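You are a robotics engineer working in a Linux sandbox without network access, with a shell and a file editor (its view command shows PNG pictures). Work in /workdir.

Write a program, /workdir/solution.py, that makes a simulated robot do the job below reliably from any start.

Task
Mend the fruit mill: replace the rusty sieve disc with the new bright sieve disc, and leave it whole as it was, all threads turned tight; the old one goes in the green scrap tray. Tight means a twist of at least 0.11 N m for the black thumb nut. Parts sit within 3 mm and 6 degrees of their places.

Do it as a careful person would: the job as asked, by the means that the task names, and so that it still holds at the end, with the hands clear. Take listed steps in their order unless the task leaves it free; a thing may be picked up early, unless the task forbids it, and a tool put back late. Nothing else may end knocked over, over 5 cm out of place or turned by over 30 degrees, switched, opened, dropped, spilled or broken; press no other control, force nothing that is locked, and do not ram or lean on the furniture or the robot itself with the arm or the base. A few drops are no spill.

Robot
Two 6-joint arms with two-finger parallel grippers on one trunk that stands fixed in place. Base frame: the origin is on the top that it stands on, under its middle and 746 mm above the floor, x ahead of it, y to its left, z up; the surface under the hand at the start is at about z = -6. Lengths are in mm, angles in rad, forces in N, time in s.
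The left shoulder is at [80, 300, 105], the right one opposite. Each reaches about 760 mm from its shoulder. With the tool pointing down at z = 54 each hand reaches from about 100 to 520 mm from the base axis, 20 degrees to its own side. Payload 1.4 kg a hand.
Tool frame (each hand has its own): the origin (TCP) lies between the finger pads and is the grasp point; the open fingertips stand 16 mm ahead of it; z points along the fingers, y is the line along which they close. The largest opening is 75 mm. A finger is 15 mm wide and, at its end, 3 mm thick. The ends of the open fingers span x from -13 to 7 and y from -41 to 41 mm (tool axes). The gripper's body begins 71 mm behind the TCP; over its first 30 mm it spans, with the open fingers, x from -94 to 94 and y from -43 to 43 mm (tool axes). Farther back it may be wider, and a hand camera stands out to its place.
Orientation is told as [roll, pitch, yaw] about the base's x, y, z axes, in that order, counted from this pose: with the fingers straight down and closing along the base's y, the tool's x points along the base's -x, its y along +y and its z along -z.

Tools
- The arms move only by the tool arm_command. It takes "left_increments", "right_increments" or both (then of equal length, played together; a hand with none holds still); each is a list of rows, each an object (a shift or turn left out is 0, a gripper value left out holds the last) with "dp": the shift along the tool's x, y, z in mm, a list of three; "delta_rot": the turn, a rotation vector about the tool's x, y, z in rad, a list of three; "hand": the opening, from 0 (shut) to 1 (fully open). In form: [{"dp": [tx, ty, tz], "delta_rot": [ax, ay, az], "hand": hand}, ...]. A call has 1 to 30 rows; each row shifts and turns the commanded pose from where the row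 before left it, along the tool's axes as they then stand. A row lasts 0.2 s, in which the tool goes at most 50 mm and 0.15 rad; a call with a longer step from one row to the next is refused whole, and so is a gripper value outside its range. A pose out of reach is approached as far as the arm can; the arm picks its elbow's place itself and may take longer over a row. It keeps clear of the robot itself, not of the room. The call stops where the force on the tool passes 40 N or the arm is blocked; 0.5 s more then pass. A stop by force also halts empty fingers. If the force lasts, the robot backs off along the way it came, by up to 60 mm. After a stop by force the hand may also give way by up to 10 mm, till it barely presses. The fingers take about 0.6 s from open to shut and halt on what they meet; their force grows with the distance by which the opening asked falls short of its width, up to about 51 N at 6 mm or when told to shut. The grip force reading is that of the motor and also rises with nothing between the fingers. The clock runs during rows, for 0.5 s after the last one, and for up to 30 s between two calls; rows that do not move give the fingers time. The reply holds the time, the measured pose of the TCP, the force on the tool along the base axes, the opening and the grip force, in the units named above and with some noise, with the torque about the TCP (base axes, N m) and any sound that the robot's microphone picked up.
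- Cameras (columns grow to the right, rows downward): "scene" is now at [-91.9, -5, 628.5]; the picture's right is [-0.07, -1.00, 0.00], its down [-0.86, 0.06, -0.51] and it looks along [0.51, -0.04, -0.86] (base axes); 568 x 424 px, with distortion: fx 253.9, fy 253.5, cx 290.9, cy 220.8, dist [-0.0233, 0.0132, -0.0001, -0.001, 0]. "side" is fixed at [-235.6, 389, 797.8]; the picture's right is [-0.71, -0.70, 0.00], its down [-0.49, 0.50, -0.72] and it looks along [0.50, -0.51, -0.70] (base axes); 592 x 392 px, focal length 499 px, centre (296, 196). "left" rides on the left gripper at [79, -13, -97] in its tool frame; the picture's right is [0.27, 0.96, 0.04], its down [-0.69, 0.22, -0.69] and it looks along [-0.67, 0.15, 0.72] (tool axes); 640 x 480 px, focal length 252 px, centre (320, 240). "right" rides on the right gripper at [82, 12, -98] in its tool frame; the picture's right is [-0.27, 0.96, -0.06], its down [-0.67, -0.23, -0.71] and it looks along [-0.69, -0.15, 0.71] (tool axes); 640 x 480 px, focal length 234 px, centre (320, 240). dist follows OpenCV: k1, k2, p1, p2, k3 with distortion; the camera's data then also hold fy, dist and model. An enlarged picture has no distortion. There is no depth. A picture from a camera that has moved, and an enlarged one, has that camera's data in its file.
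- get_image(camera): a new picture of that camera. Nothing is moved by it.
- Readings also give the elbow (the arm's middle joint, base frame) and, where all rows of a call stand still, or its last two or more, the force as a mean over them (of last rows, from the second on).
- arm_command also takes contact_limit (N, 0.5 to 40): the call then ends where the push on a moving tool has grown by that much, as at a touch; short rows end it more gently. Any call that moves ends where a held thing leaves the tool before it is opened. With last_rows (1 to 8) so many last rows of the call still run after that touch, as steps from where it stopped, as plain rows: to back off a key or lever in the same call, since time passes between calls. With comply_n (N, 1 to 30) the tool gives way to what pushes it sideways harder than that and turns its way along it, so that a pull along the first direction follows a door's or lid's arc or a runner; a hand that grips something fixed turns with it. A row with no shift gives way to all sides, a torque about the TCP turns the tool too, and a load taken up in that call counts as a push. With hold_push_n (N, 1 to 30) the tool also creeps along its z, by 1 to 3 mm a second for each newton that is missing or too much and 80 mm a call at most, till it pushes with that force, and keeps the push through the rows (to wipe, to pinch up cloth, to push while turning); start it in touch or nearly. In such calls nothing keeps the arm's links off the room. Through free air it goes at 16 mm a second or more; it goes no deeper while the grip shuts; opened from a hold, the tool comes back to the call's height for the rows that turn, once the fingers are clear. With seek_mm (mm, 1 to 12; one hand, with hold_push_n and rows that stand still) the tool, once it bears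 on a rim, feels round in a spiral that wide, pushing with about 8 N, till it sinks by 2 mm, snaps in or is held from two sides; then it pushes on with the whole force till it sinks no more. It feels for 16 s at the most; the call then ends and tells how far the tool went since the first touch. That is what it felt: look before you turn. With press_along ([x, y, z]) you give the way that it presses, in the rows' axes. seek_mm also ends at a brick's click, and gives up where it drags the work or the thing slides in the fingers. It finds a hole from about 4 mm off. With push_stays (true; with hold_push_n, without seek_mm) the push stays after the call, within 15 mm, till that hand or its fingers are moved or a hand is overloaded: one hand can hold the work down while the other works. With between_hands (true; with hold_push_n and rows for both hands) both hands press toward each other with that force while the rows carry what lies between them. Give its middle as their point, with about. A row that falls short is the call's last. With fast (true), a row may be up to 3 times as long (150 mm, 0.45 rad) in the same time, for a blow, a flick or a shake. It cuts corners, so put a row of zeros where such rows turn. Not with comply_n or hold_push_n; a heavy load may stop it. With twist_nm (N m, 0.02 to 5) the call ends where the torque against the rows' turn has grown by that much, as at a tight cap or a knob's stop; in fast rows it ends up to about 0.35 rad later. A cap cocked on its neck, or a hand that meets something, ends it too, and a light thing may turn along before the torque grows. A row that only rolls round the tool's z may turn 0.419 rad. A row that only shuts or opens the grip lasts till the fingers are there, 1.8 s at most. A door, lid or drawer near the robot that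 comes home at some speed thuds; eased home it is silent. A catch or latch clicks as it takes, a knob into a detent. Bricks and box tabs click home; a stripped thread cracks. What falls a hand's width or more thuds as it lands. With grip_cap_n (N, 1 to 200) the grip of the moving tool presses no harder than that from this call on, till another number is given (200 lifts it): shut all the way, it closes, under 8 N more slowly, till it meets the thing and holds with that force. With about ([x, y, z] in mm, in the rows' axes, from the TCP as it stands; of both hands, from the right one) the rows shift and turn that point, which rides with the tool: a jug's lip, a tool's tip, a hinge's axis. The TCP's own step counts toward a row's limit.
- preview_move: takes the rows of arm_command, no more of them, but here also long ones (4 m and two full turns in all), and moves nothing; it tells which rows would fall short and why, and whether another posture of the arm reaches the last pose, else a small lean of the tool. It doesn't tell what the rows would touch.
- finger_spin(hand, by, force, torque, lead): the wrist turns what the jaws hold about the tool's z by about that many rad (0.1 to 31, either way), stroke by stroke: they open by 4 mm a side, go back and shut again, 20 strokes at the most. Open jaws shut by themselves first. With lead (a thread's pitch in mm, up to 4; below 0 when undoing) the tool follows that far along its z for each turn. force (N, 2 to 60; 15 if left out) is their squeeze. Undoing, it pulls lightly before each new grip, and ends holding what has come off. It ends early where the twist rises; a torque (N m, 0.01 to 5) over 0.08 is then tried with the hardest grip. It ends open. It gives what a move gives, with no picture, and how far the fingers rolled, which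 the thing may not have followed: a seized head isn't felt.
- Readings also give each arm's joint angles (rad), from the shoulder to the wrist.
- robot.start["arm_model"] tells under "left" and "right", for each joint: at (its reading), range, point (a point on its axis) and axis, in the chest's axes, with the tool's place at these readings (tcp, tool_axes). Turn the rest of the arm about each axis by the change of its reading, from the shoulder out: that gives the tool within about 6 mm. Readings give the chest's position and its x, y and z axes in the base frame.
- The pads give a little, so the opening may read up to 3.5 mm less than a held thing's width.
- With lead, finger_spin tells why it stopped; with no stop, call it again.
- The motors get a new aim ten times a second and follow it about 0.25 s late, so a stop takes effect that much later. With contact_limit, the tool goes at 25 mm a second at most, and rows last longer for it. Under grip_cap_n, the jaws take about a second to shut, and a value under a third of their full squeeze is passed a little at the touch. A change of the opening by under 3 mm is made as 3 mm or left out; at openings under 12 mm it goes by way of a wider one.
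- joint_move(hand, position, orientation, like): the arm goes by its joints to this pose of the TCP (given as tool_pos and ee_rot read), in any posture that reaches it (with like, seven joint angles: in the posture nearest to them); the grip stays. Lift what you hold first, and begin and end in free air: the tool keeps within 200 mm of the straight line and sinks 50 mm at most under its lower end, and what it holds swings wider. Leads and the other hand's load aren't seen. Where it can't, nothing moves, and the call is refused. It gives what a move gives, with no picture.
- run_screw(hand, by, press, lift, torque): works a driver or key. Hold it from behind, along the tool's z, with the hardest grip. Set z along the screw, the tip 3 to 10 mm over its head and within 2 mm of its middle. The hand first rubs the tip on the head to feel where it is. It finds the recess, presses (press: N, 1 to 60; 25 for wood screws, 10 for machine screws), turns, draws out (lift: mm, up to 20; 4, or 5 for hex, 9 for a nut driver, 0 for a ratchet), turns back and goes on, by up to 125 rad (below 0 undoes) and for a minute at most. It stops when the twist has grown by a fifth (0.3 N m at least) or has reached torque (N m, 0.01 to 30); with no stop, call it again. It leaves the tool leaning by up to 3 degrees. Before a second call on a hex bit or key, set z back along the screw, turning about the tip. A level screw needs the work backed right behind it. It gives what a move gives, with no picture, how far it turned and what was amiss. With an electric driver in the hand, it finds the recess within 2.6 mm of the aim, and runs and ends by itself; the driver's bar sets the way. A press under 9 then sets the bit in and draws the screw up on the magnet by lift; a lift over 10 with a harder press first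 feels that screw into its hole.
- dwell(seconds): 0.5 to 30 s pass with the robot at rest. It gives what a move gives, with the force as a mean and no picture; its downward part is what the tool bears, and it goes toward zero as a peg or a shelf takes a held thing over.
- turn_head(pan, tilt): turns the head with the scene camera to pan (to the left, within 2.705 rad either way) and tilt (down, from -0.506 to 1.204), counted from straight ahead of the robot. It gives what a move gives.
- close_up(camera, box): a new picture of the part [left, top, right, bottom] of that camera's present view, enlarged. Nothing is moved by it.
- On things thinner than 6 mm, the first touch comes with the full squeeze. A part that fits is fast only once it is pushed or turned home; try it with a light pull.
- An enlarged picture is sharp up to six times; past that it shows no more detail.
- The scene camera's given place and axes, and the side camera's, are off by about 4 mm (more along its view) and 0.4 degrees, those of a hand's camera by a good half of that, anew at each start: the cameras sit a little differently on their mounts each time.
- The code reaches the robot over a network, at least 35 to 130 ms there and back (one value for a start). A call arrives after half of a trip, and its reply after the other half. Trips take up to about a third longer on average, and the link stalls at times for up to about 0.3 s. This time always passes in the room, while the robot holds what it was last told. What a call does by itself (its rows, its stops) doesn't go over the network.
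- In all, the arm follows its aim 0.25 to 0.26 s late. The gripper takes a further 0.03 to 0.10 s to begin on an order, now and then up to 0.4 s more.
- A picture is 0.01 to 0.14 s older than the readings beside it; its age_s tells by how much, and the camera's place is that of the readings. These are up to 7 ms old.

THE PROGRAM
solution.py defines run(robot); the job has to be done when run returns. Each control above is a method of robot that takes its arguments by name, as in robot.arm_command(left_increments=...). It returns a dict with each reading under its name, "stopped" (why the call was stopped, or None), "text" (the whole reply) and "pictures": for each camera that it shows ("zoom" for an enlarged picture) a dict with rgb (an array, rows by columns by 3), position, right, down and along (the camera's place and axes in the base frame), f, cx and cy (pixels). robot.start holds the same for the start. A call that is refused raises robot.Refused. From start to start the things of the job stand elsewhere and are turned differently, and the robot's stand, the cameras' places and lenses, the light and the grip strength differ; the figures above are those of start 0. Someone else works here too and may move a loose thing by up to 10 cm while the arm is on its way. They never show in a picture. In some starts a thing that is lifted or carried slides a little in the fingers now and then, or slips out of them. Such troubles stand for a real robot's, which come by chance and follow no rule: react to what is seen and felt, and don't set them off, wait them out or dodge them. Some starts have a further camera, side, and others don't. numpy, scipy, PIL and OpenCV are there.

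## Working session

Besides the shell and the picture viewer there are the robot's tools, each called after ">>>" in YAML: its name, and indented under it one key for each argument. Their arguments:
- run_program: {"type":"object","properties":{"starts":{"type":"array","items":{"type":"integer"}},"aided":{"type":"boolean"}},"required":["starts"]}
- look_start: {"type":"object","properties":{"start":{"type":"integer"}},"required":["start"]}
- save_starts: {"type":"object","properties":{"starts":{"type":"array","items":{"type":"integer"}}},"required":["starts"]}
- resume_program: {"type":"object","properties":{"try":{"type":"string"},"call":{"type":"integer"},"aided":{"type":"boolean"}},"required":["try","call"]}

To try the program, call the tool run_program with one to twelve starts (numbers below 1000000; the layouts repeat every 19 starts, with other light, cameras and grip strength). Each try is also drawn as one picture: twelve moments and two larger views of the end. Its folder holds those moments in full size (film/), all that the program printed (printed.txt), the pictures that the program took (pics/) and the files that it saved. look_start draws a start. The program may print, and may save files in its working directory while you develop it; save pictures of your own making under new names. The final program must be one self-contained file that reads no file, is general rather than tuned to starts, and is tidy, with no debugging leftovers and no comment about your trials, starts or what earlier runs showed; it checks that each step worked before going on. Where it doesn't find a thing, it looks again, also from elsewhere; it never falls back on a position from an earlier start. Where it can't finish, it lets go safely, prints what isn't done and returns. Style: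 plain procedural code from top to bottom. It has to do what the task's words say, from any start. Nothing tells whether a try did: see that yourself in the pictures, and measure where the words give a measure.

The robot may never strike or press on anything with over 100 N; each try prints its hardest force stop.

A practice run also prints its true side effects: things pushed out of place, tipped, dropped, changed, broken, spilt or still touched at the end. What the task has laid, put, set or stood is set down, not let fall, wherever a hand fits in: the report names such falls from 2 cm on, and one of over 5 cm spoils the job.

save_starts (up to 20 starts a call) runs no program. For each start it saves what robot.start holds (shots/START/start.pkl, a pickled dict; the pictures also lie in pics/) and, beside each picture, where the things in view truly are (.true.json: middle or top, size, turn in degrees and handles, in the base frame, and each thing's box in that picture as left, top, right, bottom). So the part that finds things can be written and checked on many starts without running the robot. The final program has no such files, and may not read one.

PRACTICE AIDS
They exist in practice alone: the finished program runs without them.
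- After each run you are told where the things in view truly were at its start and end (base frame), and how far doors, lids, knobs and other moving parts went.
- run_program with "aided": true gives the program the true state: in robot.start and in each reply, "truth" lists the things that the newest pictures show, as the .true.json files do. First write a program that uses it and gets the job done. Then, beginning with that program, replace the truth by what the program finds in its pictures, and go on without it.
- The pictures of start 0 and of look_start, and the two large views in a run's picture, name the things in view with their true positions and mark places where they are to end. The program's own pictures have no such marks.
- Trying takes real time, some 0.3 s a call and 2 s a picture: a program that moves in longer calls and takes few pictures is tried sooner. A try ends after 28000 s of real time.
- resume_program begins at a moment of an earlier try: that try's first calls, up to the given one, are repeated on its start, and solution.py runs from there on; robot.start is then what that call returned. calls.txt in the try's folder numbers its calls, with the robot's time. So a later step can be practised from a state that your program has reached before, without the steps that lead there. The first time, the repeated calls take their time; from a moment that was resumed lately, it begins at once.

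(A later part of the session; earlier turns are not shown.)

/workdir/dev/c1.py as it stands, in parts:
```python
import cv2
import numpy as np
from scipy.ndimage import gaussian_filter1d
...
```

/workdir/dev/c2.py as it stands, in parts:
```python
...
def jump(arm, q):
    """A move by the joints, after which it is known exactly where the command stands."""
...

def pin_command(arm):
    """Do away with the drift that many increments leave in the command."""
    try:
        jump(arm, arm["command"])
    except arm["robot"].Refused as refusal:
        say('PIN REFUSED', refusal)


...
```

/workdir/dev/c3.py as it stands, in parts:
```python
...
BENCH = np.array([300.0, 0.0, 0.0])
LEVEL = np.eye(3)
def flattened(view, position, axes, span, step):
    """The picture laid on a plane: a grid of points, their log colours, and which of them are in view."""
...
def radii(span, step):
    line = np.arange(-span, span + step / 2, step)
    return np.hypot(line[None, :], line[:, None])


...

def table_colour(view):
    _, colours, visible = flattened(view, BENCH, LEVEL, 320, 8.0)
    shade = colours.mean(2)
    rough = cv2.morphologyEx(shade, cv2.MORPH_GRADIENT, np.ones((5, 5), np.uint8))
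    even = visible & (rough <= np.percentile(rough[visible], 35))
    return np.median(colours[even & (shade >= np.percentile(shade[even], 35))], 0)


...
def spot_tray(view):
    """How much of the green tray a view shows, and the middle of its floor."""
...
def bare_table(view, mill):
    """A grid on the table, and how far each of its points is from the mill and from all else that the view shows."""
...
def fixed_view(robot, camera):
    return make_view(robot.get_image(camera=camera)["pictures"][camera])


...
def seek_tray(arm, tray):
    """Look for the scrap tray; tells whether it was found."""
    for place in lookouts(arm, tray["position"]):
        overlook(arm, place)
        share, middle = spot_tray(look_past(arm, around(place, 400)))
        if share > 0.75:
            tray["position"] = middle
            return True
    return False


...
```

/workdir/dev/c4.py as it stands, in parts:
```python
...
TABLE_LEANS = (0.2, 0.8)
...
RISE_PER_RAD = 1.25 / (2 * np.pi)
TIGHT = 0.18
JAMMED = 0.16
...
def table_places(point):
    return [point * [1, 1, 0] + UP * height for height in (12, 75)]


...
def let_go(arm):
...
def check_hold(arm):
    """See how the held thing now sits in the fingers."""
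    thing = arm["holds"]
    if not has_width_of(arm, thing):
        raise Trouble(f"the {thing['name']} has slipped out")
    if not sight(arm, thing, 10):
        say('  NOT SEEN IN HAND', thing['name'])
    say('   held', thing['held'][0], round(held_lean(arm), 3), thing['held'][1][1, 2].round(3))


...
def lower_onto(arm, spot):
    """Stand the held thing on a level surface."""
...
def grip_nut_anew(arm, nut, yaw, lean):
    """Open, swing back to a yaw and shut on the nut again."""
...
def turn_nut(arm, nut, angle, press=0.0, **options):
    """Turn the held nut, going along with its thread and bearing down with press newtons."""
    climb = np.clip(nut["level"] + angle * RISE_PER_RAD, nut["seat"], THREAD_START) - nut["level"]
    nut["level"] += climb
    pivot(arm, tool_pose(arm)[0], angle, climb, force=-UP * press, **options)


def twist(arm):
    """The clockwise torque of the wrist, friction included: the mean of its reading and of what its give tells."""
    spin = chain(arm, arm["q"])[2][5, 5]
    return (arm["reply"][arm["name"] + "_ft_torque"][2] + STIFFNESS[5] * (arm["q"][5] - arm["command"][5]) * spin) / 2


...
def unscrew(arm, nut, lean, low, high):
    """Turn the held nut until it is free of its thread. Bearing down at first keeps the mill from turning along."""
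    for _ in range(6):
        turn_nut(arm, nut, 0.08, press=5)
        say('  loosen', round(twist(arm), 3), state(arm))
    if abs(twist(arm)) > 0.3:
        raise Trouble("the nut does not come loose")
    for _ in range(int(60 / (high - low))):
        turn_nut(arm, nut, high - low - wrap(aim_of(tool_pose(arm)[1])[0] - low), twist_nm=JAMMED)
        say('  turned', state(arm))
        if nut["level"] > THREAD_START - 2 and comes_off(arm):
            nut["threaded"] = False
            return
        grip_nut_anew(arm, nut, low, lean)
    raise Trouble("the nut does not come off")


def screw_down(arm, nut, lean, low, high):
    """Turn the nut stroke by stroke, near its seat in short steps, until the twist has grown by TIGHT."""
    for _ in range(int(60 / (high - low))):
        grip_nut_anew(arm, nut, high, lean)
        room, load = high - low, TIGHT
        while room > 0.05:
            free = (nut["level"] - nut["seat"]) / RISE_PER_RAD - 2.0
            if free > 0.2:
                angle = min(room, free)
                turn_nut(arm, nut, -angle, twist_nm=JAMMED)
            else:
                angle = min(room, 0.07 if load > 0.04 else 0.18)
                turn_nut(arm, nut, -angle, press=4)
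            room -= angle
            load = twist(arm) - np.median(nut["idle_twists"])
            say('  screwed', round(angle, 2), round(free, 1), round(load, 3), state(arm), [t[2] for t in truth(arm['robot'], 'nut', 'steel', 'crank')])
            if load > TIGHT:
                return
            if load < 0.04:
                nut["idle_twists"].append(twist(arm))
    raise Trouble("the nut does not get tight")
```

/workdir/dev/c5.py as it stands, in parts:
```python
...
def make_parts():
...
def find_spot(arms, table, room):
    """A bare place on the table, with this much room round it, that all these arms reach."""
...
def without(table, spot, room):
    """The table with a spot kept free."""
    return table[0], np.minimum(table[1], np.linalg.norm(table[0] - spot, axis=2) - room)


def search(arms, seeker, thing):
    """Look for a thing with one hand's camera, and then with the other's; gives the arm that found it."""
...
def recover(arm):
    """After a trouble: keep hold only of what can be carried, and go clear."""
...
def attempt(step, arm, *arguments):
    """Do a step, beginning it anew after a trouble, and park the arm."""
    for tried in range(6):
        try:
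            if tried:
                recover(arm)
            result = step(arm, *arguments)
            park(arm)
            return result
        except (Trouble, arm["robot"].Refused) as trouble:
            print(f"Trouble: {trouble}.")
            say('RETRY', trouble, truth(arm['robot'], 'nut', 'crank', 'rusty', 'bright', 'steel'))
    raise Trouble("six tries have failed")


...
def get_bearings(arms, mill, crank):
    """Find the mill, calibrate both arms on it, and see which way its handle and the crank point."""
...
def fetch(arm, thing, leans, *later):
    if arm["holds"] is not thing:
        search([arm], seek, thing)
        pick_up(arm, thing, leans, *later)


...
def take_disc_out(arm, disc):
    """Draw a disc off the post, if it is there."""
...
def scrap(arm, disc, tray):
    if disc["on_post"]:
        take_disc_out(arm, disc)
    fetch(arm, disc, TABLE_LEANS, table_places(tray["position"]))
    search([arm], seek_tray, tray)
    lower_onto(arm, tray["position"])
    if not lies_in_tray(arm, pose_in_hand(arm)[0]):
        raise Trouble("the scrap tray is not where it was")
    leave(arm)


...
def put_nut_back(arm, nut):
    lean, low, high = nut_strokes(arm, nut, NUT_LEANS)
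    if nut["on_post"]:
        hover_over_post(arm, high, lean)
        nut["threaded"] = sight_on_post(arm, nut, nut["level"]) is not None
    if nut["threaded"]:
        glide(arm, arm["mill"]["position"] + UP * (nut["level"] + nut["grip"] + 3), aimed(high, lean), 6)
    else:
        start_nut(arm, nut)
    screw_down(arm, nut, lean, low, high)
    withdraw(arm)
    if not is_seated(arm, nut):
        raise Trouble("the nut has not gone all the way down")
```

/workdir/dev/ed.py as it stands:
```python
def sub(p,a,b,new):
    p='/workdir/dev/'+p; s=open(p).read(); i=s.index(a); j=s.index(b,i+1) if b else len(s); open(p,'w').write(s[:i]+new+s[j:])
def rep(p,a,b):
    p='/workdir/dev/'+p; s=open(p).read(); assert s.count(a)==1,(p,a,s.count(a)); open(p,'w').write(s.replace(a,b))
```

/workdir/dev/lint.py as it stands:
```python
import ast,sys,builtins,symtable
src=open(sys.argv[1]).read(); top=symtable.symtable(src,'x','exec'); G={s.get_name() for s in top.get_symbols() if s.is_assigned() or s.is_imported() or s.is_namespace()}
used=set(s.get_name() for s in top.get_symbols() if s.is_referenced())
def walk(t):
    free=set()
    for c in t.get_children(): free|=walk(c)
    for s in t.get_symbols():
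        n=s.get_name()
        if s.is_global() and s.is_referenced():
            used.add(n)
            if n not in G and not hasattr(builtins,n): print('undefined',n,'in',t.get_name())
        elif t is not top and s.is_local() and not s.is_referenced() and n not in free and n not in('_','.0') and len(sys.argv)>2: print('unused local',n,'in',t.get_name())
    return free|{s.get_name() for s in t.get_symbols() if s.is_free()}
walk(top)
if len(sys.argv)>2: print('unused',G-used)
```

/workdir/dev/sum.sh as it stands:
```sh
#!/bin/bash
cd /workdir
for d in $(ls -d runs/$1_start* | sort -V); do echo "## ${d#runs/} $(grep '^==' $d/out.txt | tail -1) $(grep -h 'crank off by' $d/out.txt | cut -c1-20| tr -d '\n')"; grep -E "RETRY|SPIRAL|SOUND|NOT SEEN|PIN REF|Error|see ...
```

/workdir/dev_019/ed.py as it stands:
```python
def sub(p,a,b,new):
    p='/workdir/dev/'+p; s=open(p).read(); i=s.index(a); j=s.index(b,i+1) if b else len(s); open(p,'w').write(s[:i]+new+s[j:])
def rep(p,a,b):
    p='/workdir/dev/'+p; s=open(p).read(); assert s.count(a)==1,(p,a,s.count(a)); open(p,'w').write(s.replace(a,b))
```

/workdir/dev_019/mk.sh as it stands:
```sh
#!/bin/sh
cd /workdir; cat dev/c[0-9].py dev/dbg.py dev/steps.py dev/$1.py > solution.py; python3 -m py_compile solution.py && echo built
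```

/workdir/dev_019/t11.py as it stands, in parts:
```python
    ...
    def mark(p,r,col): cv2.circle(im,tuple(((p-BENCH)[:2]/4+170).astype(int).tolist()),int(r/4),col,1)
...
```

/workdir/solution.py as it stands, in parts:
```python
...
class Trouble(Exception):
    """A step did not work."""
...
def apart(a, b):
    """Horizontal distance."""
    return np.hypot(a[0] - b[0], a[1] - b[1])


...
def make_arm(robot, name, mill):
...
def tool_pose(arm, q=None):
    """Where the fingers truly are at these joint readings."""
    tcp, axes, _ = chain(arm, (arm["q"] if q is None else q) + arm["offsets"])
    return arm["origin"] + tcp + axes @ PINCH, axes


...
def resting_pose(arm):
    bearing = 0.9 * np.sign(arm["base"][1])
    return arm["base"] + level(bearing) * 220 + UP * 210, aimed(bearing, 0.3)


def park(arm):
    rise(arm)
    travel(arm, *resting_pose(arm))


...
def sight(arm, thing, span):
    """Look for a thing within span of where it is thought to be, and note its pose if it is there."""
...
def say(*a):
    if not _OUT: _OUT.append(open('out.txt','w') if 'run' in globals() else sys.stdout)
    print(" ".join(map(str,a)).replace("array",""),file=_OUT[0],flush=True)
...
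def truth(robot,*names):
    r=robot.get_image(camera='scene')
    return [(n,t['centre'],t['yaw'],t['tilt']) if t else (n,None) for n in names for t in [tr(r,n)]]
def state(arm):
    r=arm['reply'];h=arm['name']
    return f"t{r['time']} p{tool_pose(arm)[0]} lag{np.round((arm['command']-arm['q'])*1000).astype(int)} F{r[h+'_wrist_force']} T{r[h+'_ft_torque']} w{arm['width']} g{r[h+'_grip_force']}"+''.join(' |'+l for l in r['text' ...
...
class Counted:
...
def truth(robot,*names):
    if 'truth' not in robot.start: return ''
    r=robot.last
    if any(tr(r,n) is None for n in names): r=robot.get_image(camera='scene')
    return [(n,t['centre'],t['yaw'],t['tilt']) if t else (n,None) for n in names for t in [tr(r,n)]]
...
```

```bash
cd /workdir; dev/sum.sh 020 '|^tray|green round|started'; for s in 0 1 5 9; do echo $s; grep screwed runs/020_start$s/out.txt | tail -11 | awk '{printf "%s/%s/%s ", $2,$4,$(NF-2)} END{print ""}'; done; for s in 0 1 3 5 7 9 11 14; do grep loosen runs/020_start$s/out.txt | awk '{printf "%s ", $2} END{print ""}'; done; grep -h "on post" runs/020_start[0159]/out.txt | sed 's/  */ /g; s/on post//' | tr -d '\n'; ls runs/020_start3/pics | tail -8
```

```text
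## 020_start0 == end 528 1111.4   crank off by -0.25
      1 tray 0.91040933 [ 432. -368. 14.]
      1 tray 0.00041995748 [ 424. -372. 14.]
      1 tray 0.11076063 [ 424. -368. 14.]
      1 tray 0.40219632 [ 424. -364. 14.]
      1 tray 3.5527137e-16 [-60. 116. 14.]
      1 tray 0.6034842 [ 432. -368. 14.]
      1 tray 0.8768222 [ 436. -372. 14.]
      1  green round it 0.8640776699029126 0.8583333333333333
## 020_start1 == end 539 1161.9   crank off by -0.36
      1 tray 0.86868465 [ 432. -260. 14.]
      1 tray 0.046659995 [ 412. -264. 14.]
      1 tray 0.30217585 [ 420. -252. 14.]
      1 tray 0.013915862 [ 400. -272. 14.]
      1 tray 0.3758793 [ 416. -260. 14.]
      1 tray 0.35863832 [ 420. -264. 14.]
      1 tray 0.8525199 [ 424. -256. 14.]
      1  green round it 0.8725490196078431 0.85
## 020_start3 == s_scrap 231 493.5 
      1 tray 0.86281604 [ 256. -272. 14.]
      1 tray 0.3828104 [ 232. -276. 14.]
      1 tray 0.42348358 [ 240. -276. 14.]
      1 tray 0.56743014 [ 248. -276. 14.]
      1 tray 0.53661734 [ 248. -288. 14.]
      1 tray 0.2243856 [ 260. -272. 14.]
      1 tray 0.3679633 [ 272. -268. 14.]
      1 tray 0.5893095 [ 256. -260. 14.]
## 020_start5 == end 535 1055.8   crank off by -0.09
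      1 tray 0.8557165 [ 384. -332. 14.]
      1 tray 0.0030211187 [ 376. -324. 14.]
      1 tray 3.5527137e-16 [336. 272. 14.]
      1 tray 0.37149718 [ 368. -332. 14.]
      1 tray 0.6594729 [ 372. -336. 14.]
      1 tray 0.67578167 [ 368. -328. 14.]
      1 tray 0.8665199 [ 372. -332. 14.]
      1  green round it 0.8269230769230769 0.8666666666666667
## 020_start7 == s_scrap 229 487.4 
      1 tray 0.8313102 [ 336. -244. 14.]
      1 tray 5.1317595e-05 [ 340. -232. 14.]
      1 tray 0.06111258 [ 320. -252. 14.]
      1 tray 0.22137006 [ 324. -256. 14.]
      1 tray 0.45899883 [ 340. -248. 14.]
      1 tray 0.5349378 [ 336. -248. 14.]
      1 tray 0.6453912 [ 328. -256. 14.]
      1 tray 0.2053848 [ 332. -256. 14.]
## 020_start9 == end 527 1110.3   crank off by -0.52
      1 tray 0.86274445 [ 336. -232. 14.]
      1 tray 0.053200908 [ 324. -236. 14.]
      1 tray 0.31468895 [ 324. -232. 14.]
      1 tray 0.24248415 [ 324. -240. 14.]
      1 tray 0.5854712 [ 332. -236. 14.]
      1 tray 0.630291 [ 340. -232. 14.]
      1 tray 0.7230176 [ 332. -232. 14.]
      1 tray 0.7483994 [ 348. -220. 14.]
## 020_start11 == s_scrap 213 450.7 
      1 tray 0.8828575 [ 224. -336. 14.]
      1 tray 0.5939079 [ 220. -332. 14.]
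      1 tray 0.61910075 [ 220. -336. 14.]
      1 tray 0.5582671 [ 232. -360. 14.]
      1 tray 0.7380081 [ 236. -328. 14.]
      1 IndexError: index -1 is out of bounds for axis 0 with size 0
## 020_start14 == s_scrap 232 498.1 
      1 tray 0.8072825 [ 288. -216. 14.]
      1 tray 0.1742955 [ 272. -224. 14.]
      1 tray 0.27499574 [ 272. -228. 14.]
      1 tray 0.38909724 [ 276. -220. 14.]
      1 tray 0.50645953 [ 308. -220. 14.]
      1 tray 0.35620654 [ 288. -220. 14.]
      1 tray 0.7469848 [ 280. -212. 14.]
      1 tray 0.4961703 [ 284. -236. 14.]
0
0.07/0.089/[21.0, 0.07/0.085/[19.0, 0.07/0.125/[17.0, 0.07/0.083/[17.0, 0.07/0.066/[17.0, 0.07/0.128/[15.0, 0.07/0.15/[13.0, 0.07/0.156/[11.0, 0.07/0.152/[9.0, 0.07/0.126/[7.0, 0.07/0.214/[7.0, 
1
0.18/0.023/[-2.0, 0.18/0.009/[-12.0, 0.18/0.013/[-21.0, 0.18/0.077/[-30.0, 0.07/0.059/[-33.0, 0.07/0.099/[-36.0, 0.07/0.116/[-39.0, 0.07/0.14/[-41.0, 0.07/0.152/[-43.0, 0.07/0.156/[-45.0, 0.07/0.181/[-48.0, 
5
0.18/0.017/[-24.0, 0.18/0.116/[-32.0, 0.07/0.05/[-34.0, 0.07/0.093/[-36.0, 0.07/0.124/[-38.0, 0.07/0.161/[-40.0, 0.07/0.156/[-42.0, 0.07/0.162/[-44.0, 0.07/0.115/[-46.0, 0.07/0.144/[-48.0, 0.07/0.346/[-48.0, 
9
0.18/-0.002/[23.0, 0.18/0.069/[14.0, 0.07/0.08/[11.0, 0.07/0.12/[9.0, 0.07/0.08/[6.0, 0.07/0.108/[4.0, 0.07/0.132/[2.0, 0.07/0.147/[0.0, 0.07/0.16/[-2.0, 0.07/0.172/[-5.0, 0.07/0.264/[-5.0, 
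-0.265 -0.266 -0.245 -0.19 -0.18 -0.167 
-0.278 -0.264 -0.221 -0.225 -0.183 -0.181 
-0.262 -0.258 -0.242 -0.202 -0.17 -0.135 
-0.091 -0.089 -0.079 -0.079 -0.079 -0.117 
-0.201 -0.228 -0.222 -0.193 -0.186 -0.166 
-0.278 -0.239 -0.224 -0.186 -0.176 -0.163 
-0.115 -0.084 -0.075 -0.109 -0.096 -0.093 
-0.177 -0.153 -0.252 -0.245 -0.177 -0.222 
  [ 0.33 -0.7 0.11]  [-0.5 0.51 -0.05]  [0.12 0.07 0.02]  [0.66 0.38 0.03]  [-0.63 0.54 0.04]  [ 0.83 -0.28 -0.03]  [-0.59 -0.61 -0. ]  [0.28 0.68 0.21]  [-0. 0.04 0. ]  [0.1 0.84 0. ]  [ 0.08 0.56 -0.08]  [ 0.4 -0.8 -0.06]  [ 0.65 -0.53 1.02]  [0.17 0.42 0.27]  [-0.1 0.15 0.08]  [0.54 0.23 0.09]  [ 0.22 0.56 -0.17]  [ 0.97 0.29 -0.12]  [-0.63 -0.56 0.01]  [-0.21 0.53 -0.21]  [-0.07 0.16 -0.01]  [0.4 0.53 0.04]  [-0.42 0.35 -0.39]  [ 0.28 -0.78 0.07]309_zoom.json
309_zoom.png
312_zoom.json
312_zoom.png
316_zoom.json
316_zoom.png
319_zoom.json
319_zoom.png
```

```bash
cd /workdir; python3 - <<'E'
exec(open('/workdir/dev/ed.py').read())
sub('c3.py','def table_colour','    shade = colours.mean(2)\n    rough','''def table_colour(view):
    """The log colour of the smooth, well lit part of the table, taken near the middle of the bench."""
    _, colours, visible = flattened(view, BENCH, LEVEL, 960, 8.0)
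    distance = radii(960, 8.0)
    visible &= distance <= max(360, np.percentile(distance[visible], 15))
''')
rep('c3.py','if share > 0.75:','if share > (0.35 if arm["holds"] else 0.7):')
rep('c3.py','''    """Look for the scrap tray; tells whether it was found."""''','''    """Look for the scrap tray, of which a held disc hides a part; tells whether it was found."""''')
sub('c4.py','''    for _ in range(6):
        turn_nut(arm, nut, 0.08''','    if abs(twist(arm)) > 0.3','''    turn_nut(arm, nut, 0.55, press=5, step=0.06)
    say('  loosen', round(twist(arm), 3), state(arm))
''')
sub('c4.py','def screw_down',None,'''def screw_down(arm, nut, lean, low, high):
    """Turn the nut stroke by stroke, near its seat in short steps, until the twist has grown well beyond tight."""
    tight_steps = 0
    for _ in range(int(60 / (high - low))):
        grip_nut_anew(arm, nut, high, lean)
        room, load = high - low, TIGHT
        while room > 0.05:
            free = (nut["level"] - nut["seat"]) / RISE_PER_RAD - 2.0
            if free > 0.2:
                angle = min(room, free)
                turn_nut(arm, nut, -angle, twist_nm=JAMMED)
            else:
                angle = min(room, 0.07 if load > 0.04 else 0.18)
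                turn_nut(arm, nut, -angle, press=4)
            room -= angle
            load = twist(arm) - np.median(nut["idle_twists"])
            say('  screwed', round(angle, 2), round(free, 1), round(load, 3), state(arm), [t[2] for t in truth(arm['robot'], 'nut', 'steel', 'crank')])
            if load < 0.04:
                nut["idle_twists"].append(twist(arm))
            tight_steps += load > 1.2 * TIGHT
            if load > 1.8 * TIGHT or tight_steps > 7:
                return load
    raise Trouble("the nut does not get tight")
''')
rep('c4.py','TIGHT = 0.18','TIGHT = 0.11')
rep('c5.py','''    if disc["on_post"]:
        take_disc_out(arm, disc)
    fetch(arm, disc, TABLE_LEANS, table_places(tray["position"]))
    search([arm], seek_tray, tray)
''','''    if disc["on_post"] or arm["holds"]:
        search([arm], seek_tray, tray)
    if disc["on_post"]:
        take_disc_out(arm, disc)
    fetch(arm, disc, TABLE_LEANS, table_places(tray["position"]))
''')
rep('c5.py','''    screw_down(arm, nut, lean, low, high)
''','''    load = screw_down(arm, nut, lean, low, high)
''')
rep('c5.py','''        raise Trouble("the nut has not gone all the way down")
''','''        raise Trouble("the nut has not gone all the way down")
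    return load


def put_away(arm):
    """Set down on the bare table whatever the hand still holds."""
    recover(arm)
    if arm["holds"]:
        park(arm)
        lower_onto(arm, find_spot([arm], bare_table(fixed_view(arm["robot"], "scene"), arm["mill"]), 65))
        let_go(arm)


def nearest_first(arms, thing):
    return sorted(arms, key=lambda arm: apart(arm["base"], thing["position"]))


def mend(arms, mill, undone):
    """The whole job. The arm nearer the tray moves the discs while the other keeps the crank, which cannot stand."""
    rusty, bright, crank, nut = make_parts()
    scene = get_bearings(arms, mill, crank)
    share, middle = spot_tray(scene)
    tray = dict(name="scrap tray", position=middle)
    if share < 0.3:
        park(search(nearest_first(arms, tray), seek_tray, tray))
    worker, holder = nearest_first(arms, tray)
    turner = nearest_first(arms, mill)[0]
    table = bare_table(scene, mill)
    disc_spot = find_spot(arms, table, 70)
    nut_spot = find_spot([turner], without(table, disc_spot, 70), 40)
    say('spots', disc_spot, nut_spot, turner['name'])
    bright["position"] = holder["base"] + [270, 0, 0]

    attempt(move_to_spot, search([holder, worker], seek, bright), bright, disc_spot)
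    attempt(take_nut_off, turner, nut, nut_spot)
    attempt(lift_crank, holder, crank)
    attempt(scrap, worker, rusty, tray)
    undone.pop(0)
    attempt(put_disc_in, worker, bright, without(table, nut_spot, 25))
    undone.pop(0)
    attempt(put_crank_back, holder, crank)
    undone.pop(0)
    load = attempt(put_nut_back, turner, nut)
    print(f"The mill is mended; its nut was turned tight with about {load:.2f} N m.")


def run(robot):
    mill = dict(name="mill", position=BENCH, handle=0.0, lost=False)
    arms = [make_arm(robot, name, mill) for name in ("left", "right")]
    undone = ["rusty disc into the scrap tray", "bright disc into the mill", "crank back on", "nut back on and tight"]
    try:
        mend(arms, mill, undone)
    except (Trouble, robot.Refused) as trouble:
        print(f"Giving up: {trouble}. Not done: {', '.join(undone)}.")
        mill["lost"] = False
        for arm in sorted(arms, key=lambda arm: -apart(tool_pose(arm)[0], resting_pose(arm)[0])):
            try:
                attempt(put_away, arm)
            except Trouble:
                print(f"The {arm['name']} hand could not be cleared.")
''')
rep('c5.py','''    for tried in range(6):
''','''    say('==', step.__name__, arm['robot'].n, arm['robot'].last['time'])
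    for tried in range(6):
''')
E
cat > dev/e13.py <<'E'
_run=run
def run(robot):
    robot=Counted(robot); _run(robot); say('== end',robot.n,robot.last['time'])
E
cat > dev/final.py <<'E'
import glob,re
src=''.join(open(f).read() for f in sorted(glob.glob('/workdir/dev/c[0-9].py')))
out=[l for l in src.split('\n') if not re.match(r"\s*(say\(|debug_sight\(|view\['n'\])",l)]
open('/workdir/solution.py','w').write('\n'.join(out))
E
python3 dev/final.py; python3 dev/lint.py solution.py v; wc solution.py; awk 'length>130' solution.py | wc -l; cp solution.py dev/final_v1.py.txt; dev/mk.sh e13; cat dev/t11.py | head -30
```

```text
 1525  8181 64985 solution.py
1
built
exec(open('/workdir/dev/env.py').read())
import time
ims=[]
for n in range(int(sys.argv[1]),int(sys.argv[1])+20):
    s=load_start(n); T=true_of(n)
    c=spot_mill(make_view(s['pictures']['scene']),BENCH,400)[1]
    mill=dict(position=c,handle=np.radians(T['steel fruit mill']['yaw'])+np.pi)
    arms=[make_arm(Fake(s),h,mill) for h in('left','right')]
    views=[make_view(s['pictures'][k]) for k in('scene','side') if k in s['pictures']]
    table=bare_table(views[0],mill); t=time.time()
    im=np.ascontiguousarray((np.exp(flattened(views[0],BENCH,LEVEL,680,4.0)[1])-10).clip(0,255).astype(np.uint8)[:,:,::-1])
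    im[table[1]==0]//=2
    def mark(p,r,col): cv2.circle(im,tuple(((p-BENCH)[:2]/4+170).astype(int).tolist()),int(r/4),col,1)
    try:
        relay=find_spot(arms,table,70); mark(relay,58,(0,0,255))
        table=(table[0],np.minimum(table[1],np.linalg.norm(table[0]-relay,axis=2)-70))
        nut=find_spot(arms[1:],table,40); mark(nut,15,(255,0,0))
        old,new,crank,nt=make_parts()
        print(n,len(views),relay,[round(apart(relay,a['base'])) for a in arms],nut,round(time.time()-t,1),np.round(nut_strokes(arms[1],nt)[0],2),np.round(np.diff(nut_strokes(arms[1],nt)[1:]),2))
    except Trouble as e: print(n,e)
    ims.append(im[:,40:280])
ims.append(ims[0]*0)
cv2.imwrite('/workdir/dev/z.png',np.vstack([np.hstack(ims[k:k+7]+[ims[-1]]*(7-len(ims[k:k+7]))) for k in(0,7,14)]))Traceback (most recent call last):
  File "/workdir/dev/lint.py", line 2, in <module>
    src=open(sys.argv[1]).read(); top=symtable.symtable(src,'x','exec'); G={s.get_name() for s in top.get_symbols() if s.is_assigned() or s.is_imported() or s.is_namespace()}
                                      ~~~~~~~~~~~~~~~~~^^^^^^^^^^^^^^^^
    top = _symtable.symtable(code, filename, compile_type)
  File "x", line 308
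    def play(arm, commands, width=None, **options):
IndentationError: expected an indented block after 'except' statement on line 305
```

```bash
cd /workdir; python3 - <<'E'
exec(open('/workdir/dev/ed.py').read())
sub('c2.py','def pin_command','def play','''def pin_command(arm):
    """Do away with the drift that many increments leave in the command; a refusal leaves it as it is."""
    with suppress(arm["robot"].Refused):
        jump(arm, arm["command"])


''')
rep('c1.py','import cv2\n','from contextlib import suppress\n\nimport cv2\n')
s=open('dev/t11.py').read()
i=s.index("        print(n,len(views)"); j=s.index("\n",i)
s=s[:i]+"        sh,tp=spot_tray(views[0]); mark(tp,70,(0,255,0))"+s[j:]
s=s.replace("import time","import time\nsay=lambda *a:print(round(float(a[1]),2),end=' ')")
open('dev/t11.py','w').write(s)
E
python3 dev/final.py; python3 dev/lint.py solution.py v; dev/mk.sh e13; python3 dev/t11.py 0
```

```text
built
0.9 0.67 0.43 0.83 0.75 0.51 0.87 0.33 0.35 0.88 0.06 0.85 0.09 0.89 0.84 0.44 0.73 0.73 0.19 0.92 Traceback (most recent call last):
  File "/workdir/dev/lint.py", line 2, in <module>
    src=open(sys.argv[1]).read(); top=symtable.symtable(src,'x','exec'); G={s.get_name() for s in top.get_symbols() if s.is_assigned() or s.is_imported() or s.is_namespace()}
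                                      ~~~~~~~~~~~~~~~~~^^^^^^^^^^^^^^^^
    top = _symtable.symtable(code, filename, compile_type)
  File "x", line 1016
    def pick_up(arm, thing, leans, *later):
IndentationError: expected an indented block after 'if' statement on line 1013
```

View /workdir/dev/z.png

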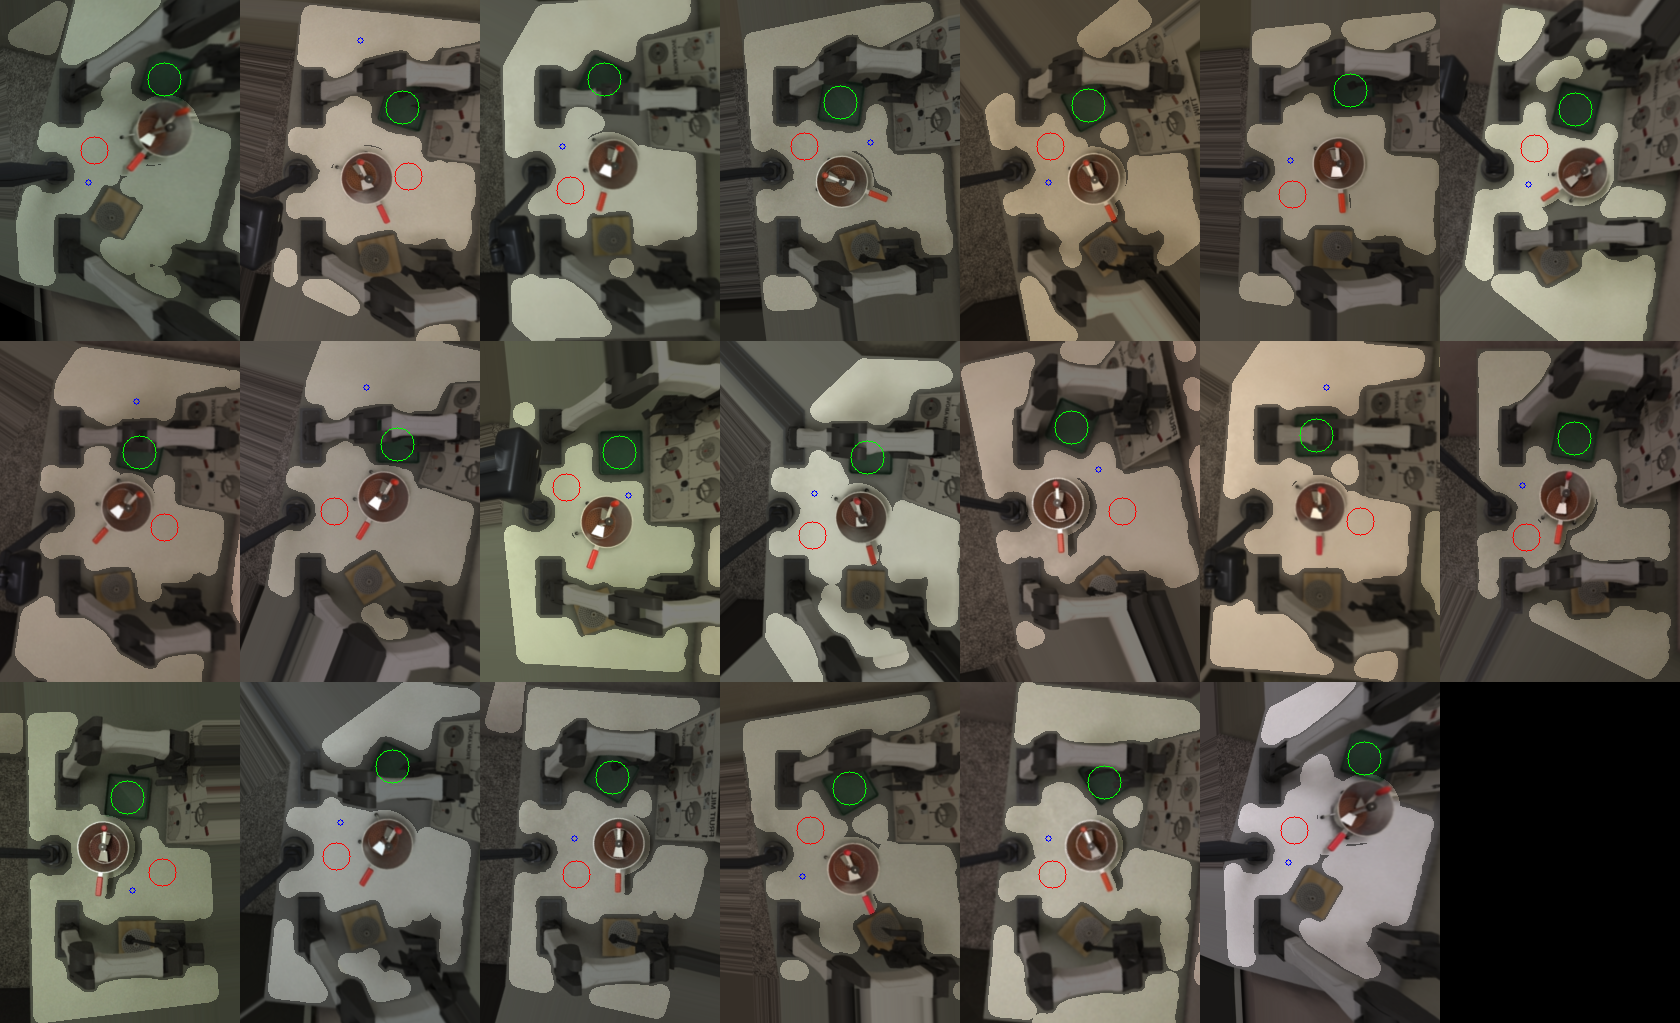

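```bash
cd /workdir; python3 - <<'E'
exec(open('/workdir/dev/ed.py').read())
rep('c4.py','''    if not sight(arm, thing, 10):
        say('  NOT SEEN IN HAND', thing['name'])
''','''    if not sight(arm, thing, 10) and not sight(arm, thing, 20):
        print(f"The {thing['name']} is not to be seen in the hand; going by how it was gripped.")
''')
E
python3 dev/final.py; python3 dev/lint.py solution.py v; dev/mk.sh e13
```

```text
unused local view in make_arm
unused local polarity in polyline
unused local middle in pivot
unused local climb in pivot
unused local here in pivot
unused local axes in pivot
unused local leans in find_stance
unused local pixel in fit_best
unused local position in around
unused local radius in around
unused local arm in lookouts
unused local mill in post_places
unused local point in table_places
unused {'run'}
built
```

>>> run_program:
  starts: [98,102,105,106,107,108,109,110,111,112,113]

```text
start 98: the program ran to its end; ended at 1075 s after 490 calls; force stops 0; side effects: none; picture: runs/021_start98/film.png
truly, at the start (base frame, mm): steel fruit mill middle [299.0, 53.0, 60.0], turned -158.0 degrees; bright sieve disc middle [367.0, 302.0, 15.0], turned -173.0 degrees; paddle crank middle [248.0, 33.0, 86.0], turned -158.0 degrees; black thumb nut middle [260.0, 38.0, 118.0], turned -158.0 degrees; rusty sieve disc middle [260.0, 38.0, 40.0], turned -158.0 degrees; scrap top [271.0, -271.0, 1.0], turned -81.0 degrees; sieve board middle [355.0, 304.0, 2.0], turned -106.0 degrees; fruit mill leaflet middle [574.0, -294.0, 130.0], turned -93.0 degrees; green scrap tray middle [271.0, -271.0, 8.0], turned -81.0 degrees
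truly, at the end (base frame, mm): steel fruit mill middle [299.0, 53.0, 60.0], turned -159.0 degrees; bright sieve disc middle [260.0, 38.0, 40.0], turned 38.0 degrees; paddle crank middle [248.0, 33.0, 86.0], turned -159.0 degrees; black thumb nut middle [260.0, 38.0, 118.0], turned -98.0 degrees; rusty sieve disc middle [266.0, -279.0, 10.0], turned 119.0 degrees; scrap top [271.0, -271.0, 1.0], turned -81.0 degrees; green scrap tray middle [271.0, -271.0, 8.0], turned -81.0 degrees; sieve board middle [355.0, 304.0, 2.0], turned -106.0 degrees; fruit mill leaflet middle [574.0, -294.0, 130.0], turned -93.0 degrees
The mill is mended; its nut was turned tight with about 0.21 N m.

start 102: the program ran to its end; ended at 1140 s after 524 calls; force stops 0; side effects: none; picture: runs/021_start102/film.png
truly, at the start (base frame, mm): steel fruit mill middle [230.0, -7.0, 57.0], turned -48.0 degrees; bright sieve disc middle [239.0, 298.0, 12.0], turned 42.0 degrees; paddle crank middle [267.0, -48.0, 83.0], turned -48.0 degrees; black thumb nut middle [258.0, -38.0, 115.0], turned -48.0 degrees; rusty sieve disc middle [258.0, -38.0, 37.0], turned -48.0 degrees; scrap top [339.0, -247.0, -2.0], turned -78.0 degrees; green scrap tray middle [339.0, -247.0, 5.0], turned -78.0 degrees; sieve board middle [237.0, 317.0, -1.0], turned -97.0 degrees; fruit mill leaflet middle [602.0, -243.0, 127.0], turned -89.0 degrees
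truly, at the end (base frame, mm): steel fruit mill middle [231.0, -7.0, 57.0], turned -48.0 degrees; bright sieve disc middle [259.0, -38.0, 37.0], turned -58.0 degrees; paddle crank middle [267.0, -48.0, 83.0], turned -49.0 degrees; black thumb nut middle [259.0, -38.0, 115.0], turned 15.0 degrees; rusty sieve disc middle [343.0, -252.0, 7.0], turned -99.0 degrees; scrap top [339.0, -247.0, -2.0], turned -78.0 degrees; sieve board middle [237.0, 317.0, -1.0], turned -97.0 degrees; green scrap tray middle [339.0, -247.0, 5.0], turned -78.0 degrees
Trouble: the right arm was stopped: stopped in row 6 (right hand): the held thing left the tool; the commanded pose is now the measured one.
The mill is mended; its nut was turned tight with about 0.27 N m.

start 105: the program ran to its end; ended at 1012 s after 497 calls; force stops 0; side effects: none; picture: runs/021_start105/film.png
truly, at the start (base frame, mm): steel fruit mill middle [315.0, 32.0, 58.0], turned -106.0 degrees; bright sieve disc middle [342.0, 329.0, 13.0], turned -178.0 degrees; paddle crank middle [300.0, -21.0, 83.0], turned -106.0 degrees; black thumb nut middle [304.0, -8.0, 118.0], turned -132.0 degrees; rusty sieve disc middle [304.0, -8.0, 38.0], turned -106.0 degrees; scrap top [362.0, -238.0, -1.0], turned -88.0 degrees; sieve board middle [342.0, 308.0, -1.0], turned -88.0 degrees; green scrap tray middle [362.0, -238.0, 6.0], turned -88.0 degrees; fruit mill leaflet middle [615.0, -246.0, 127.0], turned -81.0 degrees
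truly, at the end (base frame, mm): steel fruit mill middle [315.0, 31.0, 58.0], turned -105.0 degrees; bright sieve disc middle [305.0, -10.0, 38.0], turned 31.0 degrees; paddle crank middle [300.0, -22.0, 83.0], turned -107.0 degrees; black thumb nut middle [304.0, -10.0, 116.0], turned -29.0 degrees; rusty sieve disc middle [360.0, -245.0, 8.0], turned -146.0 degrees; scrap top [362.0, -238.0, -1.0], turned -88.0 degrees; sieve board middle [342.0, 308.0, -1.0], turned -88.0 degrees; green scrap tray middle [362.0, -238.0, 6.0], turned -88.0 degrees
Trouble: the nut does not go onto the post.
The mill is mended; its nut was turned tight with about 0.28 N m.

start 106: the program ran to its end; ended at 1028 s after 468 calls; force stops 0; side effects: none; picture: runs/021_start106/film.png
truly, at the start (base frame, mm): steel fruit mill middle [187.0, 25.0, 56.0], turned -93.0 degrees; bright sieve disc middle [351.0, 310.0, 11.0], turned 143.0 degrees; paddle crank middle [184.0, -30.0, 82.0], turned -93.0 degrees; black thumb nut middle [185.0, -17.0, 116.0], turned 168.0 degrees; rusty sieve disc middle [185.0, -17.0, 36.0], turned -93.0 degrees; scrap top [234.0, -337.0, -3.0], turned -66.0 degrees; sieve board middle [359.0, 291.0, -2.0], turned -130.0 degrees; fruit mill leaflet middle [487.0, -389.0, 126.0], turned -102.0 degrees; green scrap tray middle [234.0, -337.0, 4.0], turned -66.0 degrees
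truly, at the end (base frame, mm): steel fruit mill middle [187.0, 23.0, 56.0], turned -92.0 degrees; bright sieve disc middle [185.0, -19.0, 36.0], turned 115.0 degrees; paddle crank middle [185.0, -32.0, 82.0], turned -92.0 degrees; black thumb nut middle [186.0, -19.0, 114.0], turned 77.0 degrees; rusty sieve disc middle [234.0, -344.0, 6.0], turned 139.0 degrees; scrap top [234.0, -337.0, -3.0], turned -66.0 degrees; green scrap tray middle [234.0, -337.0, 4.0], turned -66.0 degrees; fruit mill leaflet middle [487.0, -389.0, 126.0], turned -102.0 degrees; sieve board middle [359.0, 291.0, -2.0], turned -130.0 degrees
The mill is mended; its nut was turned tight with about 0.27 N m.

start 107: the program ran to its end; ended at 1076 s after 501 calls; force stops 0; side effects: none; picture: runs/021_start107/film.png
truly, at the start (base frame, mm): steel fruit mill middle [236.0, 15.0, 61.0], turned -90.0 degrees; bright sieve disc middle [256.0, 337.0, 16.0], turned 160.0 degrees; paddle crank middle [236.0, -40.0, 86.0], turned -90.0 degrees; black thumb nut middle [236.0, -27.0, 120.0], turned -31.0 degrees; rusty sieve disc middle [236.0, -27.0, 41.0], turned -90.0 degrees; scrap top [248.0, -295.0, 2.0], turned -91.0 degrees; fruit mill leaflet middle [542.0, -262.0, 130.0], turned -89.0 degrees; sieve board middle [271.0, 329.0, 2.0], turned -89.0 degrees; green scrap tray middle [248.0, -295.0, 9.0], turned -91.0 degrees
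truly, at the end (base frame, mm): steel fruit mill middle [236.0, 12.0, 61.0], turned -90.0 degrees; bright sieve disc middle [236.0, -30.0, 41.0], turned 68.0 degrees; paddle crank middle [236.0, -43.0, 86.0], turned -91.0 degrees; black thumb nut middle [236.0, -30.0, 119.0], turned 50.0 degrees; rusty sieve disc middle [243.0, -299.0, 11.0], turned 168.0 degrees; scrap top [248.0, -295.0, 2.0], turned -91.0 degrees; sieve board middle [271.0, 329.0, 2.0], turned -89.0 degrees; green scrap tray middle [248.0, -295.0, 9.0], turned -91.0 degrees; fruit mill leaflet middle [542.0, -262.0, 130.0], turned -89.0 degrees
The mill is mended; its nut was turned tight with about 0.23 N m.

start 108: the program ran to its end; ended at 997 s after 470 calls; force stops 0; side effects: none; picture: runs/021_start108/film.png
truly, at the start (base frame, mm): steel fruit mill middle [247.0, 15.0, 61.0], turned -81.0 degrees; bright sieve disc middle [378.0, 317.0, 16.0], turned -32.0 degrees; paddle crank middle [256.0, -40.0, 86.0], turned -81.0 degrees; black thumb nut middle [254.0, -27.0, 121.0], turned -122.0 degrees; rusty sieve disc middle [254.0, -27.0, 41.0], turned -81.0 degrees; scrap top [307.0, -290.0, 2.0], turned -80.0 degrees; sieve board middle [368.0, 331.0, 2.0], turned -93.0 degrees; green scrap tray middle [307.0, -290.0, 9.0], turned -80.0 degrees; fruit mill leaflet middle [583.0, -245.0, 130.0], turned -93.0 degrees
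truly, at the end (base frame, mm): steel fruit mill middle [248.0, 13.0, 61.0], turned -80.0 degrees; bright sieve disc middle [255.0, -28.0, 41.0], turned -175.0 degrees; paddle crank middle [257.0, -40.0, 86.0], turned -80.0 degrees; black thumb nut middle [255.0, -28.0, 119.0], turned -11.0 degrees; rusty sieve disc middle [310.0, -293.0, 11.0], turned -132.0 degrees; scrap top [307.0, -290.0, 2.0], turned -80.0 degrees; green scrap tray middle [307.0, -290.0, 9.0], turned -80.0 degrees; sieve board middle [368.0, 331.0, 2.0], turned -93.0 degrees
The mill is mended; its nut was turned tight with about 0.31 N m.

start 109: the program ran to its end; ended at 1064 s after 504 calls; force stops 0; side effects: none; picture: runs/021_start109/film.png
truly, at the start (base frame, mm): steel fruit mill middle [201.0, 16.0, 60.0], turned -84.0 degrees; bright sieve disc middle [328.0, 350.0, 15.0], turned -166.0 degrees; paddle crank middle [206.0, -39.0, 86.0], turned -84.0 degrees; black thumb nut middle [205.0, -26.0, 118.0], turned -84.0 degrees; rusty sieve disc middle [205.0, -26.0, 40.0], turned -84.0 degrees; scrap top [291.0, -229.0, 1.0], turned -84.0 degrees; sieve board middle [333.0, 337.0, 2.0], turned -91.0 degrees; fruit mill leaflet middle [550.0, -252.0, 130.0], turned -88.0 degrees; green scrap tray middle [291.0, -229.0, 8.0], turned -84.0 degrees
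truly, at the end (base frame, mm): steel fruit mill middle [201.0, 15.0, 60.0], turned -84.0 degrees; bright sieve disc middle [205.0, -26.0, 40.0], turned 132.0 degrees; paddle crank middle [206.0, -39.0, 86.0], turned -84.0 degrees; black thumb nut middle [205.0, -27.0, 118.0], turned -19.0 degrees; rusty sieve disc middle [296.0, -229.0, 10.0], turned -148.0 degrees; scrap top [291.0, -229.0, 1.0], turned -84.0 degrees; sieve board middle [333.0, 337.0, 2.0], turned -91.0 degrees; green scrap tray middle [291.0, -229.0, 8.0], turned -84.0 degrees; fruit mill leaflet middle [550.0, -252.0, 130.0], turned -88.0 degrees
Trouble: the nut is not where it was.
The mill is mended; its nut was turned tight with about 0.25 N m.

start 110: the program ran to its end; ended at 1013 s after 491 calls; force stops 0; side effects: none; picture: runs/021_start110/film.png
truly, at the start (base frame, mm): steel fruit mill middle [329.0, -20.0, 53.0], turned -58.0 degrees; bright sieve disc middle [288.0, 321.0, 8.0], turned -95.0 degrees; paddle crank middle [358.0, -67.0, 79.0], turned -58.0 degrees; black thumb nut middle [351.0, -56.0, 113.0], turned 155.0 degrees; rusty sieve disc middle [351.0, -56.0, 33.0], turned -58.0 degrees; scrap top [398.0, -328.0, -6.0], turned -65.0 degrees; green scrap tray middle [398.0, -328.0, 1.0], turned -65.0 degrees; sieve board middle [280.0, 311.0, -5.0], turned -107.0 degrees; fruit mill leaflet middle [663.0, -298.0, 123.0], turned -85.0 degrees
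truly, at the end (base frame, mm): steel fruit mill middle [329.0, -21.0, 53.0], turned -58.0 degrees; bright sieve disc middle [351.0, -56.0, 33.0], turned 151.0 degrees; paddle crank middle [357.0, -68.0, 79.0], turned -60.0 degrees; black thumb nut middle [351.0, -57.0, 111.0], turned 49.0 degrees; rusty sieve disc middle [397.0, -331.0, 3.0], turned -107.0 degrees; scrap top [398.0, -328.0, -6.0], turned -65.0 degrees; sieve board middle [280.0, 311.0, -5.0], turned -107.0 degrees; green scrap tray middle [398.0, -328.0, 1.0], turned -65.0 degrees
Trouble: the rusty disc sticks on the post.
The mill is mended; its nut was turned tight with about 0.23 N m.

start 111: the program ran to its end; ended at 1090 s after 509 calls; force stops 0; side effects: none; picture: runs/021_start111/film.png
truly, at the start (base frame, mm): steel fruit mill middle [328.0, 9.0, 55.0], turned -89.0 degrees; bright sieve disc middle [346.0, 327.0, 10.0], turned -15.0 degrees; paddle crank middle [329.0, -46.0, 80.0], turned -89.0 degrees; black thumb nut middle [329.0, -33.0, 113.0], turned -89.0 degrees; rusty sieve disc middle [329.0, -33.0, 35.0], turned -89.0 degrees; scrap top [300.0, -306.0, -4.0], turned -60.0 degrees; sieve board middle [340.0, 341.0, -4.0], turned -89.0 degrees; green scrap tray middle [300.0, -306.0, 3.0], turned -60.0 degrees; fruit mill leaflet middle [583.0, -254.0, 125.0], turned -86.0 degrees
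truly, at the end (base frame, mm): steel fruit mill middle [328.0, 6.0, 55.0], turned -88.0 degrees; bright sieve disc middle [330.0, -36.0, 35.0], turned -109.0 degrees; paddle crank middle [330.0, -48.0, 80.0], turned -88.0 degrees; black thumb nut middle [329.0, -36.0, 113.0], turned -38.0 degrees; rusty sieve disc middle [297.0, -313.0, 5.0], turned -158.0 degrees; scrap top [301.0, -306.0, -4.0], turned -60.0 degrees; sieve board middle [340.0, 341.0, -4.0], turned -89.0 degrees; green scrap tray middle [301.0, -306.0, 3.0], turned -60.0 degrees
The mill is mended; its nut was turned tight with about 0.21 N m.

start 112: the program ran to its end; ended at 1039 s after 500 calls; force stops 0; side effects: none; picture: runs/021_start112/film.png
truly, at the start (base frame, mm): steel fruit mill middle [309.0, 80.0, 61.0], turned -114.0 degrees; bright sieve disc middle [443.0, 285.0, 16.0], turned 31.0 degrees; paddle crank middle [286.0, 30.0, 86.0], turned -114.0 degrees; black thumb nut middle [292.0, 42.0, 119.0], turned 106.0 degrees; rusty sieve disc middle [292.0, 42.0, 41.0], turned -114.0 degrees; scrap top [300.0, -267.0, 2.0], turned -120.0 degrees; sieve board middle [435.0, 305.0, 2.0], turned -121.0 degrees; green scrap tray middle [300.0, -267.0, 9.0], turned -120.0 degrees; fruit mill leaflet middle [570.0, -269.0, 130.0], turned -94.0 degrees
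truly, at the end (base frame, mm): steel fruit mill middle [309.0, 78.0, 61.0], turned -113.0 degrees; bright sieve disc middle [293.0, 40.0, 41.0], turned -33.0 degrees; paddle crank middle [287.0, 28.0, 86.0], turned -112.0 degrees; black thumb nut middle [292.0, 40.0, 119.0], turned -7.0 degrees; rusty sieve disc middle [307.0, -269.0, 11.0], turned 179.0 degrees; scrap top [300.0, -267.0, 2.0], turned -120.0 degrees; green scrap tray middle [300.0, -267.0, 9.0], turned -120.0 degrees; sieve board middle [435.0, 305.0, 2.0], turned -121.0 degrees; fruit mill leaflet middle [570.0, -269.0, 130.0], turned -94.0 degrees
Trouble: the bright disc is not where it was.
The mill is mended; its nut was turned tight with about 0.27 N m.

start 113: the program ran to its end; ended at 1164 s after 535 calls; force stops 0; side effects: none; picture: runs/021_start113/film.png
truly, at the start (base frame, mm): steel fruit mill middle [331.0, 10.0, 59.0], turned -113.0 degrees; bright sieve disc middle [303.0, 320.0, 14.0], turned 0.0 degrees; paddle crank middle [310.0, -41.0, 85.0], turned -113.0 degrees; black thumb nut middle [315.0, -29.0, 117.0], turned -113.0 degrees; rusty sieve disc middle [315.0, -29.0, 39.0], turned -113.0 degrees; scrap top [372.0, -292.0, 0.0], turned -122.0 degrees; green scrap tray middle [372.0, -292.0, 7.0], turned -122.0 degrees; sieve board middle [280.0, 320.0, 1.0], turned -49.0 degrees; fruit mill leaflet middle [639.0, -212.0, 129.0], turned -81.0 degrees
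truly, at the end (base frame, mm): steel fruit mill middle [331.0, 5.0, 59.0], turned -109.0 degrees; bright sieve disc middle [318.0, -34.0, 39.0], turned -108.0 degrees; paddle crank middle [313.0, -46.0, 85.0], turned -109.0 degrees; black thumb nut middle [318.0, -35.0, 117.0], turned -49.0 degrees; rusty sieve disc middle [374.0, -292.0, 9.0], turned -155.0 degrees; scrap top [372.0, -292.0, 0.0], turned -122.0 degrees; sieve board middle [280.0, 320.0, 1.0], turned -49.0 degrees; green scrap tray middle [372.0, -292.0, 7.0], turned -122.0 degrees
The mill is mended; its nut was turned tight with about 0.24 N m.
```

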